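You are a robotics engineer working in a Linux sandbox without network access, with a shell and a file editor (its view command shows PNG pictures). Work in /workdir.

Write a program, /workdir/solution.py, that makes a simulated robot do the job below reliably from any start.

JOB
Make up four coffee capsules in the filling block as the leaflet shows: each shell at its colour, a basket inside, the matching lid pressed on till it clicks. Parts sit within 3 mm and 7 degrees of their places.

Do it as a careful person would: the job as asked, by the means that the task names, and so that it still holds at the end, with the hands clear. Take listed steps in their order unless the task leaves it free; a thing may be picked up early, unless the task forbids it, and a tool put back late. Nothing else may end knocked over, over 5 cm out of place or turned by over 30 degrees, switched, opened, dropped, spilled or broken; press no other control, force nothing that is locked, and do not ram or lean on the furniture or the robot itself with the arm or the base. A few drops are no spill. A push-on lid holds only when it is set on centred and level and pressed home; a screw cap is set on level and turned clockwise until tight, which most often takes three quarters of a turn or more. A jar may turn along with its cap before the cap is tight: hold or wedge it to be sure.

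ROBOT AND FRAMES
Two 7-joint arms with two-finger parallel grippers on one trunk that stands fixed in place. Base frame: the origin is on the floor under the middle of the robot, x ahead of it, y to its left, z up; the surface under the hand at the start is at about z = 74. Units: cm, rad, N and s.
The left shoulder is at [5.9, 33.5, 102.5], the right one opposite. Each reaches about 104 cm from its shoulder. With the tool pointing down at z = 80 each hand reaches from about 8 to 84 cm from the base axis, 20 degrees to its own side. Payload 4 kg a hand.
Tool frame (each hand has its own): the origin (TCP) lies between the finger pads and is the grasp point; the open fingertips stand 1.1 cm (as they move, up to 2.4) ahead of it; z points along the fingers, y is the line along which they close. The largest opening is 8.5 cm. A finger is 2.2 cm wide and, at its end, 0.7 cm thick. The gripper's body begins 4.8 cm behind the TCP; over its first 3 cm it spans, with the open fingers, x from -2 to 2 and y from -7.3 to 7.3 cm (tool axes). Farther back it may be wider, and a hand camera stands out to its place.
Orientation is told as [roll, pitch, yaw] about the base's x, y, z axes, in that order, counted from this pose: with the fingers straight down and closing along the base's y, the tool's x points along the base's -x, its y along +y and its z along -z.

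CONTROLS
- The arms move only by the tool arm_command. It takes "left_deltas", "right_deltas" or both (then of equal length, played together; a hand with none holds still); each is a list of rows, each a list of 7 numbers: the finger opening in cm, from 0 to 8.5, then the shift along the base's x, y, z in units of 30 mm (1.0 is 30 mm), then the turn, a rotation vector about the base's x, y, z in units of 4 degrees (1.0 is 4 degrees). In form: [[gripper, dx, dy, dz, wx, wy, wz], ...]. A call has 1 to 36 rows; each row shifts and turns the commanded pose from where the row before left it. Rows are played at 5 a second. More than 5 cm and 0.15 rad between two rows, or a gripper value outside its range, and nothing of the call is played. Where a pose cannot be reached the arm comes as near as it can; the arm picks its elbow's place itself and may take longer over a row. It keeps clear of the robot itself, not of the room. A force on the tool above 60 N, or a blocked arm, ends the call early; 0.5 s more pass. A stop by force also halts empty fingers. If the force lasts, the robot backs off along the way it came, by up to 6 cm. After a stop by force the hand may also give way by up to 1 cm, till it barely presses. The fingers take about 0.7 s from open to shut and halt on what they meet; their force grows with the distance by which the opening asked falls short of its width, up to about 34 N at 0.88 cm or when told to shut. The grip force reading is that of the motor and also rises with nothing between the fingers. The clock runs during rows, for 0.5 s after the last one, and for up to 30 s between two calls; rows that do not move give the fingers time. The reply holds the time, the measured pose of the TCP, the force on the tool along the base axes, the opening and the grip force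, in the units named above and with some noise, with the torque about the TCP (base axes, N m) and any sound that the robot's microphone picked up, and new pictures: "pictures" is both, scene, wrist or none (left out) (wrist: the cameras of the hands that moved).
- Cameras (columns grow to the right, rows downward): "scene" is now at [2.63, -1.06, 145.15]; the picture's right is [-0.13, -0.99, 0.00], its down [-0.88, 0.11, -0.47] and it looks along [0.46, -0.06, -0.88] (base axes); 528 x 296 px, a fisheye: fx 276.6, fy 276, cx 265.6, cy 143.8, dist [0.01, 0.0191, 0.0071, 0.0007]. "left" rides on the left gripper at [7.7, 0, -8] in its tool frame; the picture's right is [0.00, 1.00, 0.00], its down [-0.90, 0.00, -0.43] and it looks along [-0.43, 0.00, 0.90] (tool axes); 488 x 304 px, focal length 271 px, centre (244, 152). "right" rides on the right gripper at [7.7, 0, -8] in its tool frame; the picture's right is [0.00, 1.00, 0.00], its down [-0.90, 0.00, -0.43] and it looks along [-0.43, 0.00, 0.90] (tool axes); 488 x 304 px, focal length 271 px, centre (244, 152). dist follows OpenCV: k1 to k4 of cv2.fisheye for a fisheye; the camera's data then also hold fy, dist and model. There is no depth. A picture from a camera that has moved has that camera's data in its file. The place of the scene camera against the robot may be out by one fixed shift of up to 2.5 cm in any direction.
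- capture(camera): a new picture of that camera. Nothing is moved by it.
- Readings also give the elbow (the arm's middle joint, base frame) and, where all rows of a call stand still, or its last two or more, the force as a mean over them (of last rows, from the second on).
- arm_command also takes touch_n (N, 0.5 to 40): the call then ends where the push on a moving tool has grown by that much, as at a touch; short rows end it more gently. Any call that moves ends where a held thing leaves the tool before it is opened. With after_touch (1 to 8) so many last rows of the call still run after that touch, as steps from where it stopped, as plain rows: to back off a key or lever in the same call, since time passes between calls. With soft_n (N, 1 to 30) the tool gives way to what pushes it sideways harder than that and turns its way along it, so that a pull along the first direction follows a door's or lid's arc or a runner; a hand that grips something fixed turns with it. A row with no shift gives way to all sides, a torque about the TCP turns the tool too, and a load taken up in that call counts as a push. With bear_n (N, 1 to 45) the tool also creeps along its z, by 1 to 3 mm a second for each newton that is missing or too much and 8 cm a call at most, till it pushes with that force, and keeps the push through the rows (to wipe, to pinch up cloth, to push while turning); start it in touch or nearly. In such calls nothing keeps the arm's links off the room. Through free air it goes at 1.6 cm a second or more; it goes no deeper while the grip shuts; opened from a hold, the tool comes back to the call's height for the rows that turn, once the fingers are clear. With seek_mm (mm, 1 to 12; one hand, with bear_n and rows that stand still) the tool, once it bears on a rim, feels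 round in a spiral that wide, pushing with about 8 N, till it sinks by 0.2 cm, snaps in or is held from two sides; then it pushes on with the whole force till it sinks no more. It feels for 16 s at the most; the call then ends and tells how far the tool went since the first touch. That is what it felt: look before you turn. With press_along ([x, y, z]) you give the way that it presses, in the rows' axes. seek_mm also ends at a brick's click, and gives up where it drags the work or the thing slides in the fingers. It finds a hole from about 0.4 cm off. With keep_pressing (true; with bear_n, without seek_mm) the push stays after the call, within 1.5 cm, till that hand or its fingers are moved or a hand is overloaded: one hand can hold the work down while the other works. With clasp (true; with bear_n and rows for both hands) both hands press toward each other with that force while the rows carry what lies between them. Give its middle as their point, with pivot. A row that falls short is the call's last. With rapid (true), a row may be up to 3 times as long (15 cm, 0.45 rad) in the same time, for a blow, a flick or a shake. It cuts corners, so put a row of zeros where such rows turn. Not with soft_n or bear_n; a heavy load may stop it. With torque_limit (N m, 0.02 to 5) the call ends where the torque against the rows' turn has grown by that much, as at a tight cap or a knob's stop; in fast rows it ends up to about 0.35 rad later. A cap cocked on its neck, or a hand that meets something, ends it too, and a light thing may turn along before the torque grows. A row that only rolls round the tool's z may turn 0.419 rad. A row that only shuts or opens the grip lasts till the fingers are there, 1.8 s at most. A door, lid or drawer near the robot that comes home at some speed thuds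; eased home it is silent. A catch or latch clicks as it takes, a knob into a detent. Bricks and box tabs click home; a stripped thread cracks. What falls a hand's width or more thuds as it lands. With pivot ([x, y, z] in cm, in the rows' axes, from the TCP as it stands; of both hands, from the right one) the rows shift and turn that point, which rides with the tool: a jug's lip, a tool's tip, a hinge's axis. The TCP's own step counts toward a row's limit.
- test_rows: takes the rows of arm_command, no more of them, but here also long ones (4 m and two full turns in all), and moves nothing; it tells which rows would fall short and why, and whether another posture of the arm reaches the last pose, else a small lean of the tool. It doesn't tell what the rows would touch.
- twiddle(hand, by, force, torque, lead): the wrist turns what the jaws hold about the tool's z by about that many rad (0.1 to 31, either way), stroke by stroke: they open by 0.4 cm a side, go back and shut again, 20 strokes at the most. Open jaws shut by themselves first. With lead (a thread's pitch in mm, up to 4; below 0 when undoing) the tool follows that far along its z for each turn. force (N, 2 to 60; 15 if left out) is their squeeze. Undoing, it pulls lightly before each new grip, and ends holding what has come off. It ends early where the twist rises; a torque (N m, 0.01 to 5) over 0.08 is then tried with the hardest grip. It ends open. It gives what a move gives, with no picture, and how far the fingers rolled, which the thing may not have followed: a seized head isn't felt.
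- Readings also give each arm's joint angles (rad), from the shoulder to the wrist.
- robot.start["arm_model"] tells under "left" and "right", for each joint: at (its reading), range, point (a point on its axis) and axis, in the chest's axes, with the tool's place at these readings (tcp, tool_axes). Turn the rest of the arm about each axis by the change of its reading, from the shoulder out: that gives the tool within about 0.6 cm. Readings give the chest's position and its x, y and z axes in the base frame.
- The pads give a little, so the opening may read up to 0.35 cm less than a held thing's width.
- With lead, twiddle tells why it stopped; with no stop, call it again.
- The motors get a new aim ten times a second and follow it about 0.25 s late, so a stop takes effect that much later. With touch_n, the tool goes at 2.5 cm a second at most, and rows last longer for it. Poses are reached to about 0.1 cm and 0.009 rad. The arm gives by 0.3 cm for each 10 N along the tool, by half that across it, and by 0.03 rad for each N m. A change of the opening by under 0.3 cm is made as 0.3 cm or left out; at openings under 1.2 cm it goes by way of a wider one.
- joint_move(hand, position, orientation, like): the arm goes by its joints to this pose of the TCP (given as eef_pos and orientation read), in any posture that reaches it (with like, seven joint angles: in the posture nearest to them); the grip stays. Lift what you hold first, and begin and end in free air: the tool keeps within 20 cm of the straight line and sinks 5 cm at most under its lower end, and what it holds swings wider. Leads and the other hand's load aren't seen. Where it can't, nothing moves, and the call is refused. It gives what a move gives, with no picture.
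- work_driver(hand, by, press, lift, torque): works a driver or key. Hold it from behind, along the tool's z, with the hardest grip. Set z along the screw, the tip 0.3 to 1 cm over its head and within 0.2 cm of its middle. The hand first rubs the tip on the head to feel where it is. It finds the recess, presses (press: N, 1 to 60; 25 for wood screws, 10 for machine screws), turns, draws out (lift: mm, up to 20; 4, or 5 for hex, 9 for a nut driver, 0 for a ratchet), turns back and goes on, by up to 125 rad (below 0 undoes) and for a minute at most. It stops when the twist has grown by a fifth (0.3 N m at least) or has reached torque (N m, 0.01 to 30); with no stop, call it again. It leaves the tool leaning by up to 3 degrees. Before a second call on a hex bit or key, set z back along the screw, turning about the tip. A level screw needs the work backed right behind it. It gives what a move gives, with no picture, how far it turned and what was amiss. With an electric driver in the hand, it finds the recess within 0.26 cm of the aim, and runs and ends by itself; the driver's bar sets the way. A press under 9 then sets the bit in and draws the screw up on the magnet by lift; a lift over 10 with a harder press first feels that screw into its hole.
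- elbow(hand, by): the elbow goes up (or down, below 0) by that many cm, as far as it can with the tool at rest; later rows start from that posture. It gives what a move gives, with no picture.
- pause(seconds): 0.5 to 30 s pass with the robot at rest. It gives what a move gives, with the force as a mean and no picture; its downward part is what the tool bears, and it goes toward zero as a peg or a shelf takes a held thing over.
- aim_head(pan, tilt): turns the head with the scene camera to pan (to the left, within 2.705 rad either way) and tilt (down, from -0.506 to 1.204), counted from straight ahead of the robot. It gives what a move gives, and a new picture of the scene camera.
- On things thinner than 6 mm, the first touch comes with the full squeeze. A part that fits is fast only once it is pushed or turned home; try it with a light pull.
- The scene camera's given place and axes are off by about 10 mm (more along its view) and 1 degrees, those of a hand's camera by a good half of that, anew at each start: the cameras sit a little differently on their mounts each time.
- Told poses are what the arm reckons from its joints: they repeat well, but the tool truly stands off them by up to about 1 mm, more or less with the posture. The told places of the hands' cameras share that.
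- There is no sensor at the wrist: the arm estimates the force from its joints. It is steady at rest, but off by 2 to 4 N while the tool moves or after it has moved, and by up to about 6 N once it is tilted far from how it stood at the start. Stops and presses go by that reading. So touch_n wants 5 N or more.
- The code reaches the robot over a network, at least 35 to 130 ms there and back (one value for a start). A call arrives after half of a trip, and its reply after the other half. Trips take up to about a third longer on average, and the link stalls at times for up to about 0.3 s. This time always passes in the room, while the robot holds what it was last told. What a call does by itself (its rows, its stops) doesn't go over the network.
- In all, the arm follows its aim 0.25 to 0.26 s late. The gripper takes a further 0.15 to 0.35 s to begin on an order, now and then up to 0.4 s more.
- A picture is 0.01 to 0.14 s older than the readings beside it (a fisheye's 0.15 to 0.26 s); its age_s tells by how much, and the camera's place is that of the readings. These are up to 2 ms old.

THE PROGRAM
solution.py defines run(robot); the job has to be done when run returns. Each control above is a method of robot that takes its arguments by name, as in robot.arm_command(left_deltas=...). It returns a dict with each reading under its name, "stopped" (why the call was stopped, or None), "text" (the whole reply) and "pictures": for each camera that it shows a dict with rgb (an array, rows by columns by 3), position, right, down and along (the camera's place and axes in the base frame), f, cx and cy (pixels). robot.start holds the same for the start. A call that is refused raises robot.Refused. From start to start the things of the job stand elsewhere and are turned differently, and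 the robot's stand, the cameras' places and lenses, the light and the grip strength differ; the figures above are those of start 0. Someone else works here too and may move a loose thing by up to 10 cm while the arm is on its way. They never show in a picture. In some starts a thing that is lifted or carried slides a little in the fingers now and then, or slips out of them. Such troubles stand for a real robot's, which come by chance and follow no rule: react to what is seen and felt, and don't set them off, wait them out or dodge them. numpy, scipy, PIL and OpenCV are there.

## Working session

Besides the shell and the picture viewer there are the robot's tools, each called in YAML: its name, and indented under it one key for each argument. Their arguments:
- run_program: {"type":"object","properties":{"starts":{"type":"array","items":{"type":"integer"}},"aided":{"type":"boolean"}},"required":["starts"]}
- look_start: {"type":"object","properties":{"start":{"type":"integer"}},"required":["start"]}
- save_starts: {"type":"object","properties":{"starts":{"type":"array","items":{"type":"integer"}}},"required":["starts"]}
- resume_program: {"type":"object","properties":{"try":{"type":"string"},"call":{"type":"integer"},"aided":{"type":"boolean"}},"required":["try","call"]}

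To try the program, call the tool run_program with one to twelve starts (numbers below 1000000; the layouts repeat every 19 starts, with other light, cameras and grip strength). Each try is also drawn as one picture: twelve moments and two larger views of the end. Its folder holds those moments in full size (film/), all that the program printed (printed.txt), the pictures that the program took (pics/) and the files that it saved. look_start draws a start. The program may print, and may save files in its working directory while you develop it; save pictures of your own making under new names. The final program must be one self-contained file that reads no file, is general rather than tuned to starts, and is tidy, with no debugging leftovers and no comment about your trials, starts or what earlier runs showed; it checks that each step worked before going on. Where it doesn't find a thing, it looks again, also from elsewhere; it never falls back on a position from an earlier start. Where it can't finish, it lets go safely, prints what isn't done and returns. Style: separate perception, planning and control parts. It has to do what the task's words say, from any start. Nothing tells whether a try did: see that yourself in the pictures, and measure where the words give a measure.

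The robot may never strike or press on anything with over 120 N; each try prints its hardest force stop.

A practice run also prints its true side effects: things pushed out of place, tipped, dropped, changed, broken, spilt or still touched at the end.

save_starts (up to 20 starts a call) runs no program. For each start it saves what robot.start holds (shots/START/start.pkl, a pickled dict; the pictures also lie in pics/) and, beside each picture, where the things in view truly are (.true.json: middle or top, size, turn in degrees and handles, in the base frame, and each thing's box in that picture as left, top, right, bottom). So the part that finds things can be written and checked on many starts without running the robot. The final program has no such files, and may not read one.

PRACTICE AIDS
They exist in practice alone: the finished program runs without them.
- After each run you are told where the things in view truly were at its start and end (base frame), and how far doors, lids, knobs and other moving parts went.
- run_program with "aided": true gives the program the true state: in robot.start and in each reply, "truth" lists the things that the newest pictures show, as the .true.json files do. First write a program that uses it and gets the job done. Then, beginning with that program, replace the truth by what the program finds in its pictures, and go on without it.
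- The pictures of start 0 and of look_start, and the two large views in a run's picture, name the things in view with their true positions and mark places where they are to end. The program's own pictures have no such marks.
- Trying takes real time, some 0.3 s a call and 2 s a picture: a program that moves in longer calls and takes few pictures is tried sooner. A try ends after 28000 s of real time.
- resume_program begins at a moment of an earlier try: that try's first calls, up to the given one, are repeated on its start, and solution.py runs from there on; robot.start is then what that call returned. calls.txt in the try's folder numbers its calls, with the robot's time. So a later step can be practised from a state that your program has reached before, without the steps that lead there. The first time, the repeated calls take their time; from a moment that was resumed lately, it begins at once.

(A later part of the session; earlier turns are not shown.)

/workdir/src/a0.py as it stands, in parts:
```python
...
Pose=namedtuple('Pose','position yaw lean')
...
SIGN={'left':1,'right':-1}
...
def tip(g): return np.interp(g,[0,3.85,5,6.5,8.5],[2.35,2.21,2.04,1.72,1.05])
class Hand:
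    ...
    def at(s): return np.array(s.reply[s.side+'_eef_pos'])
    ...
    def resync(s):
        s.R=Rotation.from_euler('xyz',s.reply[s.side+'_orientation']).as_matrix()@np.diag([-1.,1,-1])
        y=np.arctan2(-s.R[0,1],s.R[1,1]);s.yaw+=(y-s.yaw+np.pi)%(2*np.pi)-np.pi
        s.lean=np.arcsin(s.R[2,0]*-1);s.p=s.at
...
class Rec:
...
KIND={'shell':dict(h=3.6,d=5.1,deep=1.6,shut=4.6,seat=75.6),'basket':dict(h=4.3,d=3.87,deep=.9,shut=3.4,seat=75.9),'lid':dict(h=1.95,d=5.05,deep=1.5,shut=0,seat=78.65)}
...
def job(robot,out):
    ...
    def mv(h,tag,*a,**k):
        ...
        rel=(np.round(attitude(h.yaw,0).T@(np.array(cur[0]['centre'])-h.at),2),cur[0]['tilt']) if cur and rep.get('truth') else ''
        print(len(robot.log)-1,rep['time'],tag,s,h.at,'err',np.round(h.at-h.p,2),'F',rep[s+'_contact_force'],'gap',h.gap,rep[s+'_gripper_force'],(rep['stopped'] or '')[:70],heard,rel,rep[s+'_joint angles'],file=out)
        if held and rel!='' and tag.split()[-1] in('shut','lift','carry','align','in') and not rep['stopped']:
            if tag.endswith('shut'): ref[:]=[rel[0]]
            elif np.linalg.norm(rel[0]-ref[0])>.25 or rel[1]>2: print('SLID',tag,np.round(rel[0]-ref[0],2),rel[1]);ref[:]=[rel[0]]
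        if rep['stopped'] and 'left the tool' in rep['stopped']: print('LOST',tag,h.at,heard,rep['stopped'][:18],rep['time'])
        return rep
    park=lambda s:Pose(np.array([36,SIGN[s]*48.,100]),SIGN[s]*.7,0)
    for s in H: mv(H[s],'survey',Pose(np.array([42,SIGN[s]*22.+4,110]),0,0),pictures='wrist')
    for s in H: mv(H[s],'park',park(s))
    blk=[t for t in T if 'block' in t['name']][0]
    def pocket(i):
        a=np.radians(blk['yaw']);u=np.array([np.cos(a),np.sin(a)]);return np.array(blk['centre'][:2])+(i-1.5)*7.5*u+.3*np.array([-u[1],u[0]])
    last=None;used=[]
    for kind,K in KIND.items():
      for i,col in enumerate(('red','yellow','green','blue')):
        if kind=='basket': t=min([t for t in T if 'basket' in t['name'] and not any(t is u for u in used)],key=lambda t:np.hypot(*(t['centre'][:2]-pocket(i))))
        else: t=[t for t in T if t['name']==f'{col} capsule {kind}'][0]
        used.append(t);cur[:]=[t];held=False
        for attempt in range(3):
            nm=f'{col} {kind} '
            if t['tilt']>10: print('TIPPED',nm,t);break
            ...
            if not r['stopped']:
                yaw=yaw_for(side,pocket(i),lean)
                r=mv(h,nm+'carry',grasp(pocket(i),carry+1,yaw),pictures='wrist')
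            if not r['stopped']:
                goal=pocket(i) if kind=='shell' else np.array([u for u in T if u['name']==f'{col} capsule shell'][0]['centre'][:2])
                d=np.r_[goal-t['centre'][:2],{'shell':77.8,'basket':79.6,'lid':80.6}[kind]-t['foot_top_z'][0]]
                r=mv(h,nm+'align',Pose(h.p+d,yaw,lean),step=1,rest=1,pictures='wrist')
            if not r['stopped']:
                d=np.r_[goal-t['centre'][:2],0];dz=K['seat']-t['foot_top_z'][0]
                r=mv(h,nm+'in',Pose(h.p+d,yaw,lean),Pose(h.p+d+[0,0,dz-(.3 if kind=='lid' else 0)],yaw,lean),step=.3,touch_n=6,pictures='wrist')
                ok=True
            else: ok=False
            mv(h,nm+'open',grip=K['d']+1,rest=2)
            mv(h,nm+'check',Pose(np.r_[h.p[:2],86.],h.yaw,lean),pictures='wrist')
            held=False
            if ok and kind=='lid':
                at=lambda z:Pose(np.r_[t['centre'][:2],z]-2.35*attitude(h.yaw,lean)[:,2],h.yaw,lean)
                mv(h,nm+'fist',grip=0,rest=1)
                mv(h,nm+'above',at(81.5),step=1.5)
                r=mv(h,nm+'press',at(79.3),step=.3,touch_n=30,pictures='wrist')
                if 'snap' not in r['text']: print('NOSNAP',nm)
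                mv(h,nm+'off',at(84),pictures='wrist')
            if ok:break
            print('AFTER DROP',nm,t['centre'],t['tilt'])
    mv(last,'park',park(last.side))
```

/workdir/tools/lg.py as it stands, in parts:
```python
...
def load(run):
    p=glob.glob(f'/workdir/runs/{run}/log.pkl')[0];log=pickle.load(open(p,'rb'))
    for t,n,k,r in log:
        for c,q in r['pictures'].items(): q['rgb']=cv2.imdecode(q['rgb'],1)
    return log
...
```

View /workdir/view/a.png

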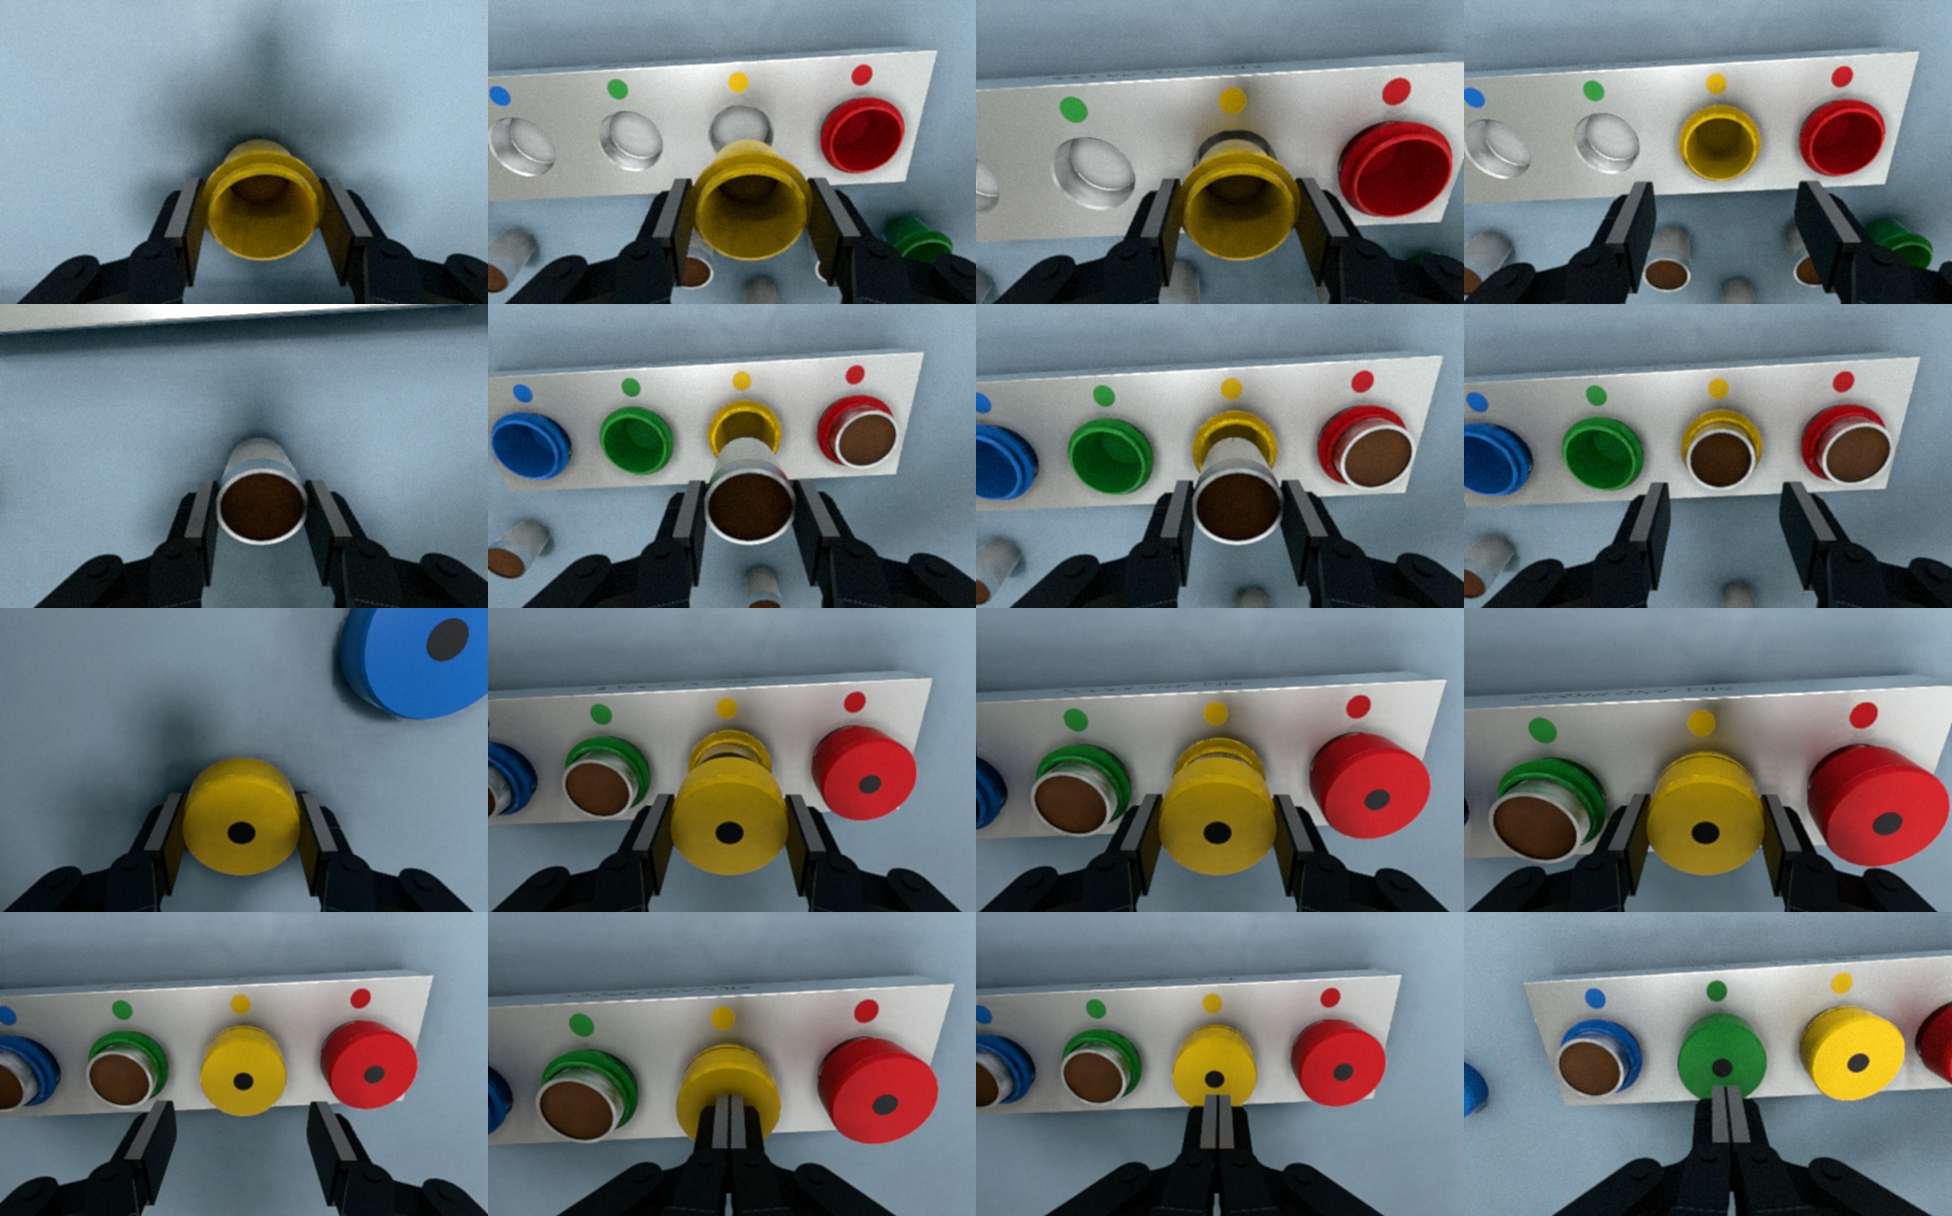

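```bash
cd /workdir; python - <<'E'
s=open('src/a0.py').read()
s=s.replace("""r=mv(h,nm+'press',at(79.3),step=.3,touch_n=30,pictures='wrist')""","""mv(h,nm+'touch',at(80.4),step=.4);r=mv(h,nm+'press',rest=8,bear_n=30,press_along=[0,0,-1],pictures='wrist');h.resync()""")
open('src/a0.py','w').write(s)
E
cp src/a0.py solution.py
```

```text
(no output)
```

run_program:
  starts: [4,5,7,8,9,10,11,15]
  aided: true

```text
start 4: the program ran to its end; ended at 265 s after 146 calls; force stops 0; side effects: none; picture: runs/009_start4/film.png
truly, at the start (base frame, cm): filling block middle [56.5, -0.8, 75.7], turned -88.0 degrees; red capsule shell middle [64.6, 27.6, 75.8], turned 15.0 degrees; filled coffee basket middle [66.9, 8.4, 76.2], turned -75.0 degrees; yellow capsule shell middle [45.4, 19.2, 75.8], turned 138.0 degrees; filled coffee basket middle [66.0, 1.7, 76.2], turned -116.0 degrees; green capsule shell middle [57.5, 36.8, 75.8], turned -23.0 degrees; filled coffee basket middle [73.5, 0.2, 76.2], turned 165.0 degrees; blue capsule shell middle [51.5, 28.6, 75.8], turned 170.0 degrees; filled coffee basket middle [74.0, -7.3, 76.2], turned -86.0 degrees; red capsule lid middle [56.8, -26.2, 75.0], turned -49.0 degrees; yellow capsule lid middle [67.8, -41.9, 75.0], turned 37.0 degrees; green capsule lid middle [47.6, -26.8, 75.0], turned -21.0 degrees; blue capsule lid middle [68.6, -14.5, 75.0], turned -175.0 degrees
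truly, at the end (base frame, cm): filling block middle [56.5, -0.8, 75.7], turned -88.0 degrees; red capsule shell middle [56.5, 10.4, 77.4], turned 11.0 degrees; filled coffee basket middle [56.5, 10.5, 78.0], turned -76.0 degrees; yellow capsule shell middle [56.7, 2.9, 77.4], turned 137.0 degrees; filled coffee basket middle [56.8, 2.9, 78.0], turned -117.0 degrees; green capsule shell middle [56.9, -4.5, 77.4], turned -39.0 degrees; filled coffee basket middle [56.9, -4.4, 78.0], turned 168.0 degrees; blue capsule shell middle [57.1, -12.1, 77.4], turned 165.0 degrees; red capsule lid middle [56.5, 10.4, 79.6], turned -47.0 degrees; yellow capsule lid middle [56.7, 2.9, 79.6], turned 56.0 degrees; green capsule lid middle [56.9, -4.5, 79.6], turned -19.0 degrees; blue capsule lid middle [57.1, -12.1, 79.6], turned -175.0 degrees

start 5: the program ran to its end; ended at 264 s after 146 calls; force stops 0; side effects: none; picture: runs/009_start5/film.png
truly, at the start (base frame, cm): filling block middle [50.7, 5.9, 75.7], turned -95.0 degrees; red capsule shell middle [54.9, 28.3, 75.8], turned -87.0 degrees; filled coffee basket middle [63.6, 18.3, 76.2], turned 174.0 degrees; yellow capsule shell middle [40.7, 28.8, 75.8], turned -3.0 degrees; filled coffee basket middle [67.7, 7.2, 76.2], turned 108.0 degrees; green capsule shell middle [68.6, 36.6, 75.8], turned 17.0 degrees; filled coffee basket middle [65.6, 0.2, 76.2], turned -73.0 degrees; blue capsule shell middle [50.4, 46.0, 75.8], turned -1.0 degrees; filled coffee basket middle [57.4, -16.0, 76.2], turned -100.0 degrees; red capsule lid middle [49.4, -31.6, 75.0], turned 171.0 degrees; yellow capsule lid middle [69.6, -19.6, 75.0], turned -126.0 degrees; green capsule lid middle [29.2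, -13.4, 75.0], turned -151.0 degrees; blue capsule lid middle [47.8, -18.8, 75.0], turned 95.0 degrees
truly, at the end (base frame, cm): filling block middle [50.7, 5.9, 75.7], turned -95.0 degrees; red capsule shell middle [52.1, 17.1, 77.4], turned -93.0 degrees; filled coffee basket middle [52.0, 17.1, 78.0], turned 171.0 degrees; yellow capsule shell middle [51.3, 9.6, 77.4], turned -7.0 degrees; filled coffee basket middle [51.2, 9.5, 78.0], turned 107.0 degrees; green capsule shell middle [50.7, 2.2, 77.4], turned 3.0 degrees; filled coffee basket middle [50.8, 2.2, 78.0], turned -74.0 degrees; blue capsule shell middle [50.1, -5.3, 77.4], turned -27.0 degrees; filled coffee basket middle [50.1, -5.3, 78.0], turned -100.0 degrees; red capsule lid middle [52.1, 17.1, 79.6], turned 180.0 degrees; yellow capsule lid middle [51.3, 9.6, 79.6], turned -126.0 degrees; green capsule lid middle [50.7, 2.2, 79.6], turned -151.0 degrees; blue capsule lid middle [50.1, -5.3, 79.6], turned 94.0 degrees

start 7: the program ran to its end; ended at 273 s after 148 calls; force stops 0; side effects: none; picture: runs/009_start7/film.png
truly, at the start (base frame, cm): filling block middle [54.8, -0.6, 75.7], turned -90.0 degrees; red capsule shell middle [58.9, 24.7, 75.8], turned -88.0 degrees; filled coffee basket middle [72.6, 15.0, 76.2], turned 171.0 degrees; yellow capsule shell middle [38.3, 10.3, 75.8], turned 56.0 degrees; filled coffee basket middle [65.6, -2.1, 76.2], turned -171.0 degrees; green capsule shell middle [60.1, 33.6, 75.8], turned -159.0 degrees; filled coffee basket middle [72.0, 0.0, 76.2], turned -16.0 degrees; blue capsule shell middle [46.5, 21.4, 75.8], turned 133.0 degrees; filled coffee basket middle [73.3, -9.9, 76.2], turned -67.0 degrees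; red capsule lid middle [66.1, -22.8, 75.0], turned -29.0 degrees; yellow capsule lid middle [71.6, -36.7, 75.0], turned -15.0 degrees; green capsule lid middle [43.4, -28.7, 75.0], turned 53.0 degrees; blue capsule lid middle [44.4, -19.9, 75.0], turned -95.0 degrees; leaflet middle [90.7, 11.1, 87.3], turned -100.0 degrees
truly, at the end (base frame, cm): filling block middle [54.8, -0.6, 75.7], turned -90.0 degrees; filled coffee basket middle [55.2, -11.8, 78.0], turned 169.0 degrees; yellow capsule shell middle [55.1, 3.1, 77.4], turned 55.0 degrees; green capsule shell middle [55.1, -4.4, 77.4], turned -171.0 degrees; filled coffee basket middle [55.1, 3.2, 78.0], turned -21.0 degrees; blue capsule shell middle [55.1, -11.9, 77.4], turned 134.0 degrees; filled coffee basket middle [55.1, -4.4, 78.0], turned -56.0 degrees; red capsule lid middle [55.1, 10.5, 79.6], turned -29.0 degrees; yellow capsule lid middle [55.1, 3.1, 79.6], turned -2.0 degrees; green capsule lid middle [55.1, -4.4, 79.6], turned 56.0 degrees; blue capsule lid middle [55.1, -11.9, 79.6], turned -95.0 degrees

start 8: the program ran to its end; ended at 281 s after 147 calls; force stops 0; side effects: none; picture: runs/009_start8/film.png
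truly, at the start (base frame, cm): filling block middle [52.9, -0.6, 75.7], turned -89.0 degrees; red capsule shell middle [65.4, 14.6, 75.8], turned 44.0 degrees; filled coffee basket middle [68.4, 6.1, 76.2], turned -94.0 degrees; yellow capsule shell middle [37.2, 10.4, 75.8], turned 167.0 degrees; filled coffee basket middle [68.4, -2.3, 76.2], turned -44.0 degrees; green capsule shell middle [46.6, 20.7, 75.8], turned -110.0 degrees; filled coffee basket middle [61.9, 3.6, 76.2], turned -172.0 degrees; blue capsule shell middle [59.5, 31.5, 75.8], turned 169.0 degrees; filled coffee basket middle [65.5, -13.4, 76.2], turned -24.0 degrees; red capsule lid middle [39.1, -35.4, 75.0], turned -97.0 degrees; yellow capsule lid middle [58.1, -39.2, 75.0], turned 57.0 degrees; green capsule lid middle [40.9, -23.0, 75.0], turned 23.0 degrees; blue capsule lid middle [53.6, -25.6, 75.0], turned 176.0 degrees
truly, at the end (base frame, cm): filling block middle [52.9, -0.6, 75.7], turned -89.0 degrees; red capsule shell middle [52.9, 10.7, 77.4], turned 45.0 degrees; filled coffee basket middle [53.2, 3.2, 78.0], turned -97.0 degrees; yellow capsule shell middle [53.2, 3.2, 77.4], turned 162.0 degrees; filled coffee basket middle [68.4, -2.3, 76.2], turned -44.0 degrees; green capsule shell middle [53.4, -4.4, 77.4], turned -109.0 degrees; filled coffee basket middle [53.0, 10.7, 78.0], turned -171.0 degrees; blue capsule shell middle [53.5, -11.9, 77.4], turned 161.0 degrees; filled coffee basket middle [53.4, -4.4, 78.0], turned -33.0 degrees; red capsule lid middle [42.5, 3.2, 75.0], turned -100.0 degrees; yellow capsule lid middle [53.2, 3.2, 79.6], turned 71.0 degrees; green capsule lid middle [53.4, -4.4, 79.6], turned 23.0 degrees; blue capsule lid middle [53.5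, -11.9, 79.6], turned 178.0 degrees
SLID blue basket carry [-9.73  9.02  2.42] 0
SLID blue basket align [-14.99   9.7    5.42] 0
SLID blue basket in [-14.99   9.58   1.96] 0
NOSNAP red lid

start 9: the program ran to its end; ended at 330 s after 155 calls; force stops 0; side effects: none; picture: runs/009_start9/film.png
truly, at the start (base frame, cm): filling block middle [54.2, -5.3, 75.7], turned -87.0 degrees; red capsule shell middle [68.3, 15.8, 75.8], turned -28.0 degrees; filled coffee basket middle [76.3, 5.2, 76.2], turned 32.0 degrees; yellow capsule shell middle [39.4, 6.9, 75.8], turned -154.0 degrees; filled coffee basket middle [74.4, -2.4, 76.2], turned 17.0 degrees; green capsule shell middle [56.1, 32.8, 75.8], turned -69.0 degrees; filled coffee basket middle [64.7, -17.7, 76.2], turned 143.0 degrees; blue capsule shell middle [43.5, 25.7, 75.8], turned -110.0 degrees; filled coffee basket middle [74.7, -8.9, 76.2], turned -2.0 degrees; red capsule lid middle [51.5, -41.5, 75.0], turned 42.0 degrees; yellow capsule lid middle [73.0, -27.9, 75.0], turned 99.0 degrees; green capsule lid middle [60.5, -34.4, 75.0], turned 0.0 degrees; blue capsule lid middle [74.0, -17.4, 75.0], turned -41.0 degrees
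truly, at the end (base frame, cm): filling block middle [54.2, -5.3, 75.7], turned -87.0 degrees; red capsule shell middle [53.9, 6.0, 77.4], turned -28.0 degrees; filled coffee basket middle [55.2, -16.4, 78.0], turned 9.0 degrees; yellow capsule shell middle [54.4, -1.5, 77.4], turned -156.0 degrees; filled coffee basket middle [74.4, -2.4, 76.2], turned 17.0 degrees; green capsule shell middle [54.7, -9.0, 77.4], turned -79.0 degrees; blue capsule shell middle [55.2, -16.5, 77.4], turned -109.0 degrees; filled coffee basket middle [74.7, -8.9, 76.2], turned -2.0 degrees; red capsule lid middle [51.5, -41.5, 75.0], turned 42.0 degrees; yellow capsule lid middle [54.4, -1.5, 79.6], turned 105.0 degrees; green capsule lid middle [54.7, -9.0, 79.6], turned 12.0 degrees; blue capsule lid middle [55.2, -16.5, 79.6], turned -40.0 degrees
MOVED yellow capsule shell [39.4, 6.9, 75.8] [38.5, 0.9, 75.8] 0 yellow shell near 31.7
SLID red basket lift [-0.06 -0.14  0.34] 0
SLID red basket carry [-15.2  -15.28   3.87] 0
SLID red basket align [-14.81 -13.75   5.08] 0
SLID red basket in [-3.28 -2.38 -0.01] 0
SLID green basket carry [-15.52  -0.34   3.35] 0
SLID green basket align [-19.85  -2.36   5.66] 0
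SLID green basket in [-9.6  -1.06  0.1 ] 0
SLID red lid lift [-9.86  3.85  7.41] 0
SLID red lid carry [  1.24 -43.45   0.75] 0
SLID red lid align [ 0.   -0.25  0.06] 0
SLID red lid in [ 0.71 -0.47 -0.08] 0
NOSNAP red lid

start 10: the program ran to its end; ended at 271 s after 153 calls; force stops 0; side effects: none; picture: runs/009_start10/film.png
truly, at the start (base frame, cm): filling block middle [51.0, 4.5, 75.7], turned -90.0 degrees; red capsule shell middle [63.6, 24.2, 75.8], turned -172.0 degrees; filled coffee basket middle [61.9, 5.1, 76.2], turned -1.0 degrees; yellow capsule shell middle [55.0, 28.7, 75.8], turned 6.0 degrees; filled coffee basket middle [61.4, 11.7, 76.2], turned -4.0 degrees; green capsule shell middle [65.2, 36.8, 75.8], turned 132.0 degrees; filled coffee basket middle [65.3, -5.1, 76.2], turned 98.0 degrees; blue capsule shell middle [38.0, 28.8, 75.8], turned -89.0 degrees; filled coffee basket middle [66.3, -16.1, 76.2], turned -134.0 degrees; red capsule lid middle [42.7, -28.1, 75.0], turned 145.0 degrees; yellow capsule lid middle [66.5, -37.1, 75.0], turned 45.0 degrees; green capsule lid middle [39.1, -14.9, 75.0], turned -94.0 degrees; blue capsule lid middle [52.0, -20.2, 75.0], turned -165.0 degrees; leaflet middle [89.0, -0.2, 87.3], turned -85.0 degrees
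truly, at the end (base frame, cm): filling block middle [51.0, 4.5, 75.7], turned -90.0 degrees; red capsule shell middle [51.4, 15.8, 77.4], turned -175.0 degrees; filled coffee basket middle [51.5, 8.2, 78.0], turned -2.0 degrees; yellow capsule shell middle [51.4, 8.3, 77.4], turned -1.0 degrees; filled coffee basket middle [51.3, 15.7, 78.0], turned -5.0 degrees; green capsule shell middle [51.3, 0.8, 77.4], turned 117.0 degrees; filled coffee basket middle [51.3, 0.8, 78.0], turned 99.0 degrees; blue capsule shell middle [51.3, -6.7, 77.4], turned -91.0 degrees; filled coffee basket middle [51.3, -6.6, 78.0], turned -133.0 degrees; red capsule lid middle [51.4, 15.8, 79.6], turned 147.0 degrees; yellow capsule lid middle [51.4, 8.3, 79.6], turned 55.0 degrees; green capsule lid middle [51.3, 0.8, 79.6], turned -94.0 degrees; blue capsule lid middle [51.3, -6.7, 79.6], turned -165.0 degrees
LOST yellow lid lift [ 66.46 -37.16  83.8 ] [] stopped in row 5 ( 191.7
AFTER DROP yellow lid  [66.6, -37.0, 75.0] 0

start 11: the program ran to its end; ended at 298 s after 153 calls; force stops 0; side effects: none; picture: runs/009_start11/film.png
truly, at the start (base frame, cm): filling block middle [49.5, 7.8, 75.7], turned -93.0 degrees; red capsule shell middle [45.7, 30.0, 75.8], turned 36.0 degrees; filled coffee basket middle [69.1, 25.3, 76.2], turned 11.0 degrees; yellow capsule shell middle [29.8, 15.1, 75.8], turned -158.0 degrees; filled coffee basket middle [66.7, 18.2, 76.2], turned -27.0 degrees; green capsule shell middle [62.0, 32.5, 75.8], turned -161.0 degrees; filled coffee basket middle [60.3, 17.7, 76.2], turned 81.0 degrees; blue capsule shell middle [56.5, 48.8, 75.8], turned -47.0 degrees; filled coffee basket middle [65.7, 6.1, 76.2], turned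 37.0 degrees; red capsule lid middle [31.2, -21.8, 75.0], turned 154.0 degrees; yellow capsule lid middle [62.9, -25.8, 75.0], turned 123.0 degrees; green capsule lid middle [26.0, -2.0, 75.0], turned -97.0 degrees; blue capsule lid middle [63.1, -14.4, 75.0], turned -104.0 degrees; leaflet middle [84.6, 10.9, 87.3], turned -94.0 degrees
truly, at the end (base frame, cm): filling block middle [49.5, 7.8, 75.7], turned -93.0 degrees; red capsule shell middle [50.5, 19.0, 77.4], turned 30.0 degrees; filled coffee basket middle [49.3, -3.3, 78.0], turned 9.0 degrees; yellow capsule shell middle [50.1, 11.5, 77.4], turned -159.0 degrees; green capsule shell middle [49.6, 4.0, 77.4], turned -170.0 degrees; blue capsule shell middle [49.2, -3.4, 77.4], turned -75.0 degrees; red capsule lid middle [50.5, 19.0, 79.6], turned 154.0 degrees; yellow capsule lid middle [50.1, 11.5, 79.6], turned 126.0 degrees; green capsule lid middle [49.6, 4.0, 79.6], turned -97.0 degrees; blue capsule lid middle [49.2, -3.4, 79.6], turned -101.0 degrees
MOVED red capsule lid [31.2, -21.8, 75.0] [37.2, -19.0, 75.0] 1 red lid near 164.5
SLID blue lid carry [ 0.01  0.02 -0.31] 1

start 15: the program ran to its end; ended at 255 s after 146 calls; force stops 0; side effects: none; picture: runs/009_start15/film.png
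truly, at the start (base frame, cm): filling block middle [58.2, -3.7, 75.7], turned -75.0 degrees; red capsule shell middle [72.7, 24.4, 75.8], turned -19.0 degrees; filled coffee basket middle [74.7, 5.7, 76.2], turned -58.0 degrees; yellow capsule shell middle [42.1, 19.7, 75.8], turned -76.0 degrees; filled coffee basket middle [76.9, -3.6, 76.2], turned -83.0 degrees; green capsule shell middle [63.3, 33.0, 75.8], turned 100.0 degrees; filled coffee basket middle [74.9, -11.3, 76.2], turned 122.0 degrees; blue capsule shell middle [59.8, 23.7, 75.8], turned 25.0 degrees; filled coffee basket middle [72.7, -18.9, 76.2], turned -154.0 degrees; red capsule lid middle [45.0, -29.0, 75.0], turned 15.0 degrees; yellow capsule lid middle [70.4, -38.1, 75.0], turned -86.0 degrees; green capsule lid middle [58.6, -30.9, 75.0], turned 55.0 degrees; blue capsule lid middle [67.1, -28.7, 75.0], turned -83.0 degrees
truly, at the end (base frame, cm): filling block middle [58.2, -3.7, 75.7], turned -75.0 degrees; red capsule shell middle [55.5, 7.2, 77.4], turned -22.0 degrees; filled coffee basket middle [55.5, 7.2, 78.0], turned -64.0 degrees; yellow capsule shell middle [57.5, 0.0, 77.4], turned -75.0 degrees; filled coffee basket middle [76.9, -3.6, 76.2], turned -83.0 degrees; green capsule shell middle [59.5, -7.2, 77.4], turned 82.0 degrees; filled coffee basket middle [74.9, -11.3, 76.2], turned 122.0 degrees; blue capsule shell middle [61.4, -14.5, 77.4], turned -6.0 degrees; filled coffee basket middle [61.5, -14.5, 78.0], turned -154.0 degrees; red capsule lid middle [45.9, -5.6, 75.0], turned -166.0 degrees; yellow capsule lid middle [60.2, -8.2, 79.5], turned -58.0 degrees; green capsule lid middle [55.1, -16.3, 76.6], turned 137.0 degrees; blue capsule lid middle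 [61.4, -14.5, 79.6], turned -76.0 degrees
SLID yellow basket carry [-10.12  -8.2    0.31] 0
SLID yellow basket align [-5.16 -2.04  1.62] 0
SLID yellow basket in [-4.18 -1.47  0.1 ] 0
SLID green basket carry [-10.3   -4.31   2.44] 0
SLID green basket align [-14.97  -5.77   5.59] 0
SLID green basket in [-1.73 -0.52  0.03] 0
NOSNAP red lid 
NOSNAP yellow lid 
MOVED yellow capsule lid [60.1, -5.9, 79.5] [60.8, -7.1, 79.5] 30 green lid look 207.5
NOSNAP green lid 
MOVED yellow capsule lid [60.7, -7.1, 79.6] [60.6, -8.4, 79.5] 30 blue lid look 229.5
MOVED green capsule lid [59.0, -7.4, 81.1] [55.1, -16.3, 76.6] 124 blue lid look 229.5
```

```bash
cd /workdir; f(){ sed -E 's/err \[[^]]*\]//; s/F \[[^]]*\]//; s/\(array\(//; s/the force on the tool changed by as much/TOUCH/; s/hand out of reach, approached as far as the arm can/OOR/' | cut -c1-290; }; grep -E "blue basket (look|shut|carry)|red lid (look|shut|carry|align)" runs/009_start8/trace.txt | f; echo; grep -E "red basket (look|near|down|shut)|red lid (look|near|down)" runs/009_start9/trace.txt | f; echo; grep -E "yellow basket (look|near|down)|red lid (look|carry|align)" runs/009_start15/trace.txt | f; grep -h "lid press" runs/009_start{4,5,7}/trace.txt | cut -c1-150
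```

```text
76 140.9 blue basket look right [62.56 -3.13 86.27]   gap 5.31 0.0  ['right OOR: row 4 (row 4: joint 7 at its end (1 is at the shoulder); short by 0.7 cm and 0.0 rad)'] [-5.84,  0.82, 10.07]), 0) [0.918, 1.4, 1.799, 0.972, -1.552, 1.855, -3.063]
79 144.5 blue basket shut right [63.01 -2.87 85.62]   gap 3.43 0.0  [] [-5.4 ,  0.52,  9.42]), 0) [0.909, 1.407, 1.787, 0.953, -1.557, 1.841, -3.06]
81 146.9 blue basket carry right [ 53.27 -11.84  88.04]   gap 3.43 0.1  [] [-15.13,   9.54,  11.84]), 0) [1.096, 1.262, 1.724, 1.534, -1.274, 1.73, -2.66]
87 175.7 red lid look right [ 39.1  -35.37  85.51]   gap 6.53 0.0  [] [-1.000e-02, -3.000e-02,  1.051e+01]), 0) [0.688, 0.515, 1.044, 2.182, -0.639, 0.791, -2.621]
90 180.8 red lid shut right [ 39.11 -35.42  76.44]   gap 5.05 27.8  [] [0.01, 0.02, 1.44]), 0) [0.463, 0.702, 0.752, 2.258, -0.986, 0.553, -2.33]
92 186.4 red lid carry right [50.49  2.65 84.65]   gap 5.05 27.6  ['right OOR: row 15 (row 15: joint 7 at its end (1 is at the shoulder); short by 2.7 cm and 0.017 rad)'] [0.09, 0.05, 1.45]), 0) [1.251, 1.44, 1.836, 1.346, -1.497, 1.857, -3.06]
93 187.2 red lid align right [50.52  2.73 84.66]   gap 5.05 27.8  ['right OOR: row 1 (row 1: joint 7 at its end (1 is at the shoulder); short by 0.9 cm and 0.0 rad)'] [ 0.02, -0.03,  1.46]), 0) [1.25, 1.45, 1.85, 1.342, -1.511, 1.869, -3.063]

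51 113.0 red basket look right [71.88 -4.36 87.06]   gap 5.33 0.0  ['right OOR: row 21 (row 21: joint 7 at its end (1 is at the shoulder); short by 2.8 cm and 0.035 rad)'] [-2.61,  1.84, 10.86]), 0) [0.819, 1.391, 1.785, 0.834, -1.593, 1.648, -3.061]
52 114.0 red basket near right [72.32 -3.81 85.73]   gap 5.33 0.0  ['right OOR: row 1 (row 1: joint 7 at its end (1 is at the shoulder); short by 0.7 cm and 0.0 rad)'] [-2.16,  1.29,  9.53]), 0) [0.819, 1.361, 1.644, 0.819, -1.48, 1.564, -3.067]
53 115.7 red basket down right [72.74 -3.28 83.78]   gap 5.33 0.0  ['right OOR: row 5 (row 5: joint 7 at its end (1 is at the shoulder); short by 0.5 cm and 0.0 rad)'] [-1.72,  0.75,  7.58]), 0) [0.815, 1.381, 1.609, 0.813, -1.48, 1.522, -3.058]
54 117.3 red basket shut right [72.75 -3.29 83.78]   gap 3.38 0.1  [] [-1.71,  0.77,  7.58]), 0) [0.815, 1.382, 1.609, 0.815, -1.48, 1.522, -3.058]
95 218.2 red lid look right [ 62.   -41.31  83.91]   gap 6.44 0.2  [] [ 9.71, -4.01,  8.91]), 0) [0.45, 1.299, 1.592, 1.367, -1.306, 1.649, -2.592]
96 219.4 red lid near right [ 61.95 -41.34  77.1 ]   gap 6.44 0.1  [] [ 9.67, -3.96,  2.1 ]), 0) [0.456, 1.396, 1.527, 1.417, -1.388, 1.555, -2.564]
97 221.2 red lid down right [ 61.96 -41.37  75.82]   gap 6.44 0.0 stopped in row 5 (right hand): the force on the tool changed by as muc [] [ 9.68, -3.97,  0.82]), 0) [0.454, 1.408, 1.504, 1.424, -1.398, 1.531, -2.559]

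56 108.8 yellow basket look right [71.54 -8.93 87.9 ]   gap 5.31 0.1  ['right OOR: row 19 (row 19: joint 1 at its end (1 is at the shoulder); short by 1.4 cm and 0.017 rad)'] [-5.15,  5.54, 11.7 ]), 0) [3.06, -1.309, 1.599, 1.079, 1.564, 1.524, 2.103]
57 109.6 yellow basket near right [71.53 -8.96 87.82]   gap 5.31 0.1  ['right OOR: row 1 (row 1: joint 1 at its end (1 is at the shoulder); short by 2.3 cm and 0.017 rad)'] [-5.16,  5.57, 11.62]), 0) [3.058, -1.309, 1.6, 1.082, 1.566, 1.522, 2.101]
58 110.4 yellow basket down right [71.74 -8.96 87.72]   gap 5.31 0.1  ['right OOR: row 1 (row 1: joint 1 at its end (1 is at the shoulder); short by 0.4 cm and 0.0 rad)'] [-4.95,  5.56, 11.52]), 0) [3.06, -1.325, 1.576, 1.075, 1.588, 1.536, 2.107]
86 159.8 red lid look right [ 44.89 -29.04  85.58]   gap 6.44 0.1  [] [-0.11,  0.05, 10.58]), 0) [2.374, -1.047, 1.632, 2.002, 1.107, 1.306, 1.906]
91 168.8 red lid carry right [52.25 -3.96 84.59]   gap 5.08 41.9  ['right OOR: row 10 (row 10: joint 1 at its end (1 is at the shoulder); short by 2.8 cm and 0.0 rad)'] [-0.05,  0.06,  1.39]), 0) [3.06, -1.283, 1.606, 1.459, 1.283, 1.557, 1.747]
92 169.6 red lid align right [52.26 -3.98 84.6 ]   gap 5.08 41.1  ['right OOR: row 1 (row 1: joint 1 at its end (1 is at the shoulder); short by 1.0 cm and 0.017 rad)'] [-0.04,  0.08,  1.4 ]), 0) [3.058, -1.283, 1.606, 1.459, 1.283, 1.557, 1.747]
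99 182.3 red lid press right [56.5  10.63 82.97] err [0.   0.13 0.22] F [-6.7, -10.9, 30.2] gap 0.0 26.7  ['heard: snap'] (array([-0.  , -0.13,  3.37]
114 211.5 yellow lid press right [56.73  2.97 82.91] err [-0.07 -0.03  0.16] F [-6.7, -7.7, 30.7] gap 0.0 27.1  ['heard: snap'] (array([-0.07,  0.03, 
129 237.1 green lid press right [56.89 -4.77 82.91] err [-0.01 -0.27  0.16] F [-6.2, -6.2, 29.2] gap 0.0 26.3  ['heard: snap'] (array([-0.11,  0.27,  
144 260.1 blue lid press right [ 57.3  -11.95  82.9 ] err [0.1  0.15 0.15] F [-7.3, -4.7, 29.2] gap 0.0 27.1  ['heard: snap'] (array([ 0.1 , -0.05,  3
99 182.2 red lid press right [51.89 17.07 82.93] err [-0.11 -0.03  0.18] F [-6.4, -9.0, 30.6] gap 0.0 30.8  ['heard: snap'] (array([-0.21,  0.13,  3.3
114 209.6 yellow lid press right [51.35  9.71 82.9 ] err [0.05 0.11 0.15] F [-3.6, -8.5, 30.5] gap 0.0 30.9  ['heard: snap'] (array([-0.05, -0.01,  3.
129 234.9 green lid press right [50.76  2.2  82.91] err [0.06 0.   0.16] F [-6.2, -8.6, 29.6] gap 0.0 31.0  ['heard: snap'] (array([-0.04,  0.  ,  3.3
144 259.4 blue lid press right [50.15 -5.24 82.9 ] err [0.05 0.06 0.15] F [-3.8, -7.8, 30.6] gap 0.0 30.7  ['heard: snap'] (array([0.05, 0.04, 3.3 ]),
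101 192.2 red lid press right [55.22 10.75 82.96] err [0.12 0.15 0.21] F [-5.8, -6.4, 29.7] gap 0.0 30.8  ['heard: snap'] (array([ 0.02, -0.05,  3.36]
116 220.4 yellow lid press right [55.19  3.07 82.96] err [0.09 0.07 0.21] F [-6.1, -5.0, 29.6] gap 0.0 30.9  ['heard: snap'] (array([-0.01,  0.13,  3.
131 245.3 green lid press right [55.19 -4.29 82.99] err [-0.01  0.01  0.24] F [-9.4, -5.5, 30.2] gap 0.0 30.7  ['heard: snap'] (array([ 0.09, -0.01,  
146 268.2 blue lid press right [ 55.24 -11.79  82.94] err [0.04 0.11 0.19] F [-9.2, -4.4, 31.7] gap 0.0 31.2  ['heard: snap'] (array([ 0.04, -0.01,  3
```

```bash
cd /workdir; python - <<'E'
import sys;sys.path.insert(0,'/workdir/tools')
import pickle,numpy as np
for s in range(19):
    st=pickle.load(open(f'shots/{s}/start.pkl','rb'));print(s,st['left_joint angles'],st['right_joint angles'])
for r in('009_start8','009_start15'):
    log=pickle.load(open(f'runs/{r}/log.pkl','rb'))
    for t,n,k,q in log[:5]: print(r,t,q['time'],q['right_eef_pos'],q['right_joint angles'],q['right_elbow'])
E
```

```text
0 [-0.105, 0.545, -0.703, 1.442, 0.356, 1.288, 2.515] [-0.562, 0.609, -1.225, 1.587, 0.583, 1.361, 2.412]
1 [-0.595, 0.398, -1.042, 1.485, 0.344, 1.454, 2.688] [-0.005, 0.349, -0.66, 1.501, 0.216, 1.367, 2.473]
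2 [-0.618, 0.504, -1.166, 1.571, 0.468, 1.377, 2.552] [0.147, 0.623, -0.572, 1.237, 0.33, 1.372, 2.443]
3 [0.147, 0.264, -0.394, 1.408, 0.099, 1.489, 2.606] [-0.363, 0.581, -1.077, 1.421, 0.51, 1.438, 2.431]
4 [0.209, 0.363, -0.461, 1.372, 0.162, 1.442, 2.477] [-0.6, 0.585, -1.312, 1.478, 0.565, 1.508, 2.438]
5 [-0.518, 0.613, -1.262, 1.475, 0.585, 1.473, 2.395] [-0.412, 0.518, -1.054, 1.415, 0.45, 1.463, 2.51]
6 [-0.56, 0.749, -1.29, 1.393, 0.714, 1.515, 2.457] [-0.147, 0.312, -0.782, 1.475, 0.22, 1.445, 2.503]
7 [0.091, 0.59, -0.588, 1.278, 0.321, 1.367, 2.478] [-0.604, 0.531, -1.283, 1.41, 0.508, 1.567, 2.503]
8 [0.021, 0.408, -0.733, 1.421, 0.272, 1.415, 2.386] [0.52, 0.417, 0.97, 1.503, -0.346, 1.405, -2.674]
9 [0.443, 0.379, -0.457, 1.548, 0.173, 1.253, 2.217] [0.684, 0.607, 1.421, 1.581, -0.604, 1.477, -2.372]
10 [0.087, 0.557, -0.527, 1.319, 0.278, 1.339, 2.529] [-0.471, 0.555, -1.171, 1.415, 0.51, 1.497, 2.463]
11 [-0.159, 0.541, -0.756, 1.464, 0.377, 1.285, 2.51] [-0.152, 0.309, -0.789, 1.447, 0.218, 1.477, 2.506]
12 [-0.016, 0.257, -0.559, 1.494, 0.136, 1.428, 2.595] [-0.293, 0.518, -0.906, 1.435, 0.408, 1.384, 2.519]
13 [-0.681, 0.604, -1.688, 1.571, 0.602, 1.635, 2.155] [0.014, 0.377, -0.702, 1.424, 0.243, 1.428, 2.428]
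14 [-0.18, 0.466, -0.693, 1.456, 0.3, 1.328, 2.609] [-0.407, 0.6, -1.066, 1.546, 0.538, 1.314, 2.416]
15 [0.086, 0.323, -0.529, 1.478, 0.164, 1.382, 2.519] [2.103, -0.677, 1.354, 1.627, 0.663, 1.662, 2.405]
16 [-0.78, 0.684, -1.642, 1.471, 0.688, 1.691, 2.358] [0.278, 0.393, -0.421, 1.332, 0.157, 1.45, 2.454]
17 [-0.129, 0.518, -0.745, 1.367, 0.349, 1.389, 2.529] [-0.45, 0.529, -1.038, 1.539, 0.464, 1.337, 2.505]
18 [-0.339, 0.415, -0.745, 1.581, 0.288, 1.258, 2.681] [-0.054, 0.34, -0.712, 1.482, 0.223, 1.401, 2.477]
009_start8  0.0 [49.52, -38.38, 104.35] [0.52, 0.417, 0.97, 1.503, -0.346, 1.405, -2.674] [21.6, -25.01, 140.71]
009_start8 survey 1.8 [49.52, -38.39, 104.34] [0.52, 0.417, 0.97, 1.503, -0.346, 1.405, -2.674] [21.6, -25.01, 140.71]
009_start8 survey 4.2 [41.97, -17.95, 110.03] [1.372, 0.414, 1.468, 1.51, -0.41, 1.585, -3.063] [10.5, -16.01, 140.7]
009_start8 park 6.7 [41.98, -18.0, 110.02] [1.368, 0.414, 1.464, 1.508, -0.412, 1.587, -3.061] [10.59, -16.08, 140.82]
009_start8 park 9.7 [35.87, -48.01, 100.03] [0.691, 0.529, 1.712, 1.92, -0.543, 1.34, -2.66] [23.59, -20.1, 138.5]
009_start15  0.0 [42.89, -33.4, 107.98] [2.103, -0.677, 1.354, 1.627, 0.663, 1.662, 2.405] [19.99, -54.82, 135.61]
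009_start15 survey 1.6 [42.89, -33.4, 107.97] [2.103, -0.679, 1.354, 1.625, 0.663, 1.662, 2.405] [19.99, -54.82, 135.61]
009_start15 survey 3.4 [41.96, -17.96, 110.03] [2.555, -0.564, 1.538, 1.506, 0.567, 1.646, 2.161] [24.92, -44.2, 138.41]
009_start15 park 6.0 [41.95, -17.98, 110.01] [2.55, -0.565, 1.532, 1.51, 0.567, 1.642, 2.162] [24.89, -44.3, 138.31]
009_start15 park 8.8 [35.87, -48.09, 99.95] [1.569, -0.717, 1.367, 1.918, 0.705, 1.438, 2.058] [7.01, -60.2, 134.62]
```

```bash
cd /workdir; python - <<'E'
s=open('src/a0.py').read()
s=s.replace("""    for s in H: mv(H[s],'survey'""","""    for s in H:
        h=H[s];h.reply=robot.joint_move(hand=s,position=[44,SIGN[s]*28.,108],orientation=[0,0,0],like=[-.5,.5,-1.1,1.5,.5,1.4,2.45]);h.resync();print(s,h.reply['time'],h.reply[s+'_joint angles'])
    for s in H: mv(H[s],'survey'""")
s=s.replace("d=np.r_[goal-t['centre'][:2],0];dz","d=np.r_[goal-t['centre'][:2],0]+(kind=='lid')*np.array([[.15,0,0],[0,.2,0],[-.27,0,0],[0,-.35,0]][i]);dz")
open('src/a1.py','w').write(s)
t=s[:s.index("    last=None;used=[]")]+"""    import itertools
    for name,side,spot in (('filled coffee basket','left',[40,12]),('blue capsule shell','left',[36,22]),('green capsule lid','right',[38,-30])):
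        K=KIND[name.split()[-1]];h=H[side];t=min([t for t in T if t['name']==name],key=lambda t:t['centre'][0]);cur[:]=[t]
        for v,hh in ((0,7),(.8,7),(1.5,7),(1.5,4),(2.2,7),(3,7),(3,4),(1.5,9)):
            g=lambda xy,top:Pose(np.r_[xy[:2],top-K['deep']+tip(K['d'])],SIGN[side]*.5,0)
            mv(h,'look',g(t['centre'],86),grip=K['d']+1.4,pictures='wrist')
            if t['tilt']>10: break
            mv(h,'down',g(t['centre'],74+K['h']),step=1.5);mv(h,'shut',grip=K['shut'],rest=2)
            mv(h,'lift',g(t['centre'],74+K['h']+7));mv(h,'go',g(np.array(spot)-[0,v*3.5],74+K['h']+hh))
            rows=[[K['shut'],0,v/3,0,0,0,0]]*2+[[K['d']+1.5,0,v/3,0,0,0,0]]*5
            h.reply=robot.arm_command(**{side+'_deltas':rows},pictures='wrist');h.grip=K['d']+1.5;h.resync()
            mv(h,'look',g(spot,90),pictures='wrist');print(name,'v',v*5,'h',hh,t['centre'],t['tilt'])
        mv(h,'park',park(side))
"""
open('src/a2.py','w').write(t)
E
cp src/a1.py solution.py
```

```text
(no output)
```

run_program:
  starts: [8,15]
  aided: true

```text
start 8: the program ran to its end; ended at 279 s after 148 calls; force stops 0; side effects: none; picture: runs/010_start8/film.png
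truly, at the start (base frame, cm): filling block middle [52.9, -0.6, 75.7], turned -89.0 degrees; red capsule shell middle [65.4, 14.6, 75.8], turned 44.0 degrees; filled coffee basket middle [68.4, 6.1, 76.2], turned -94.0 degrees; yellow capsule shell middle [37.2, 10.4, 75.8], turned 167.0 degrees; filled coffee basket middle [68.4, -2.3, 76.2], turned -44.0 degrees; green capsule shell middle [46.6, 20.7, 75.8], turned -110.0 degrees; filled coffee basket middle [61.9, 3.6, 76.2], turned -172.0 degrees; blue capsule shell middle [59.5, 31.5, 75.8], turned 169.0 degrees; filled coffee basket middle [65.5, -13.4, 76.2], turned -24.0 degrees; red capsule lid middle [39.1, -35.4, 75.0], turned -97.0 degrees; yellow capsule lid middle [58.1, -39.2, 75.0], turned 57.0 degrees; green capsule lid middle [40.9, -23.0, 75.0], turned 23.0 degrees; blue capsule lid middle [53.6, -25.6, 75.0], turned 176.0 degrees
truly, at the end (base frame, cm): filling block middle [52.9, -0.6, 75.7], turned -89.0 degrees; red capsule shell middle [53.0, 10.7, 77.4], turned 46.0 degrees; filled coffee basket middle [53.1, 3.1, 78.0], turned -94.0 degrees; yellow capsule shell middle [53.2, 3.2, 77.4], turned 166.0 degrees; filled coffee basket middle [53.6, -11.9, 78.0], turned -44.0 degrees; green capsule shell middle [53.3, -4.3, 77.4], turned -109.0 degrees; filled coffee basket middle [53.0, 10.7, 78.0], turned -170.0 degrees; blue capsule shell middle [53.6, -11.9, 77.4], turned 160.0 degrees; filled coffee basket middle [53.4, -4.4, 78.0], turned -25.0 degrees; red capsule lid middle [53.0, 10.7, 79.6], turned -81.0 degrees; yellow capsule lid middle [53.2, 3.2, 79.6], turned 75.0 degrees; green capsule lid middle [53.4, -4.3, 79.8], turned 23.0 degrees; blue capsule lid middle [53.6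, -11.9, 79.6], turned 178.0 degrees
left 2.7 [-0.714, 0.387, -1.21, 1.527, 0.361, 1.48, 2.639]
right 18.7 [-0.716, 0.387, -1.216, 1.531, 0.365, 1.477, 2.632]
LOST yellow lid shut [ 58.15 -39.37  76.08] [] stopped in row 3 ( 207.1
SLID yellow lid lift [ 0.11 -0.08 -0.32] 0
NOSNAP green lid

start 15: the program ran to its end; ended at 273 s after 148 calls; force stops 0; side effects: none; picture: runs/010_start15/film.png
truly, at the start (base frame, cm): filling block middle [58.2, -3.7, 75.7], turned -75.0 degrees; red capsule shell middle [72.7, 24.4, 75.8], turned -19.0 degrees; filled coffee basket middle [74.7, 5.7, 76.2], turned -58.0 degrees; yellow capsule shell middle [42.1, 19.7, 75.8], turned -76.0 degrees; filled coffee basket middle [76.9, -3.6, 76.2], turned -83.0 degrees; green capsule shell middle [63.3, 33.0, 75.8], turned 100.0 degrees; filled coffee basket middle [74.9, -11.3, 76.2], turned 122.0 degrees; blue capsule shell middle [59.8, 23.7, 75.8], turned 25.0 degrees; filled coffee basket middle [72.7, -18.9, 76.2], turned -154.0 degrees; red capsule lid middle [45.0, -29.0, 75.0], turned 15.0 degrees; yellow capsule lid middle [70.4, -38.1, 75.0], turned -86.0 degrees; green capsule lid middle [58.6, -30.9, 75.0], turned 55.0 degrees; blue capsule lid middle [67.1, -28.7, 75.0], turned -83.0 degrees
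truly, at the end (base frame, cm): filling block middle [58.2, -3.7, 75.7], turned -75.0 degrees; red capsule shell middle [55.5, 7.2, 77.4], turned -21.0 degrees; filled coffee basket middle [55.5, 7.1, 78.0], turned -64.0 degrees; yellow capsule shell middle [57.5, 0.1, 77.4], turned -75.0 degrees; filled coffee basket middle [57.5, 0.0, 78.0], turned -72.0 degrees; green capsule shell middle [59.5, -7.3, 77.4], turned 89.0 degrees; filled coffee basket middle [59.5, -7.2, 78.0], turned 130.0 degrees; blue capsule shell middle [61.3, -14.5, 77.4], turned -4.0 degrees; filled coffee basket middle [61.3, -14.5, 78.0], turned -152.0 degrees; red capsule lid middle [55.5, 7.2, 79.6], turned 18.0 degrees; yellow capsule lid middle [57.5, 0.1, 79.6], turned -71.0 degrees; green capsule lid middle [59.5, -7.3, 79.6], turned 63.0 degrees; blue capsule lid middle [61.3, -14.5, 79.8], turned -97.0 degrees
left 2.8 [-0.71, 0.387, -1.21, 1.529, 0.365, 1.478, 2.635]
right 10.7 [-0.705, 0.386, -1.199, 1.525, 0.361, 1.482, 2.639]
NOSNAP blue lid
```

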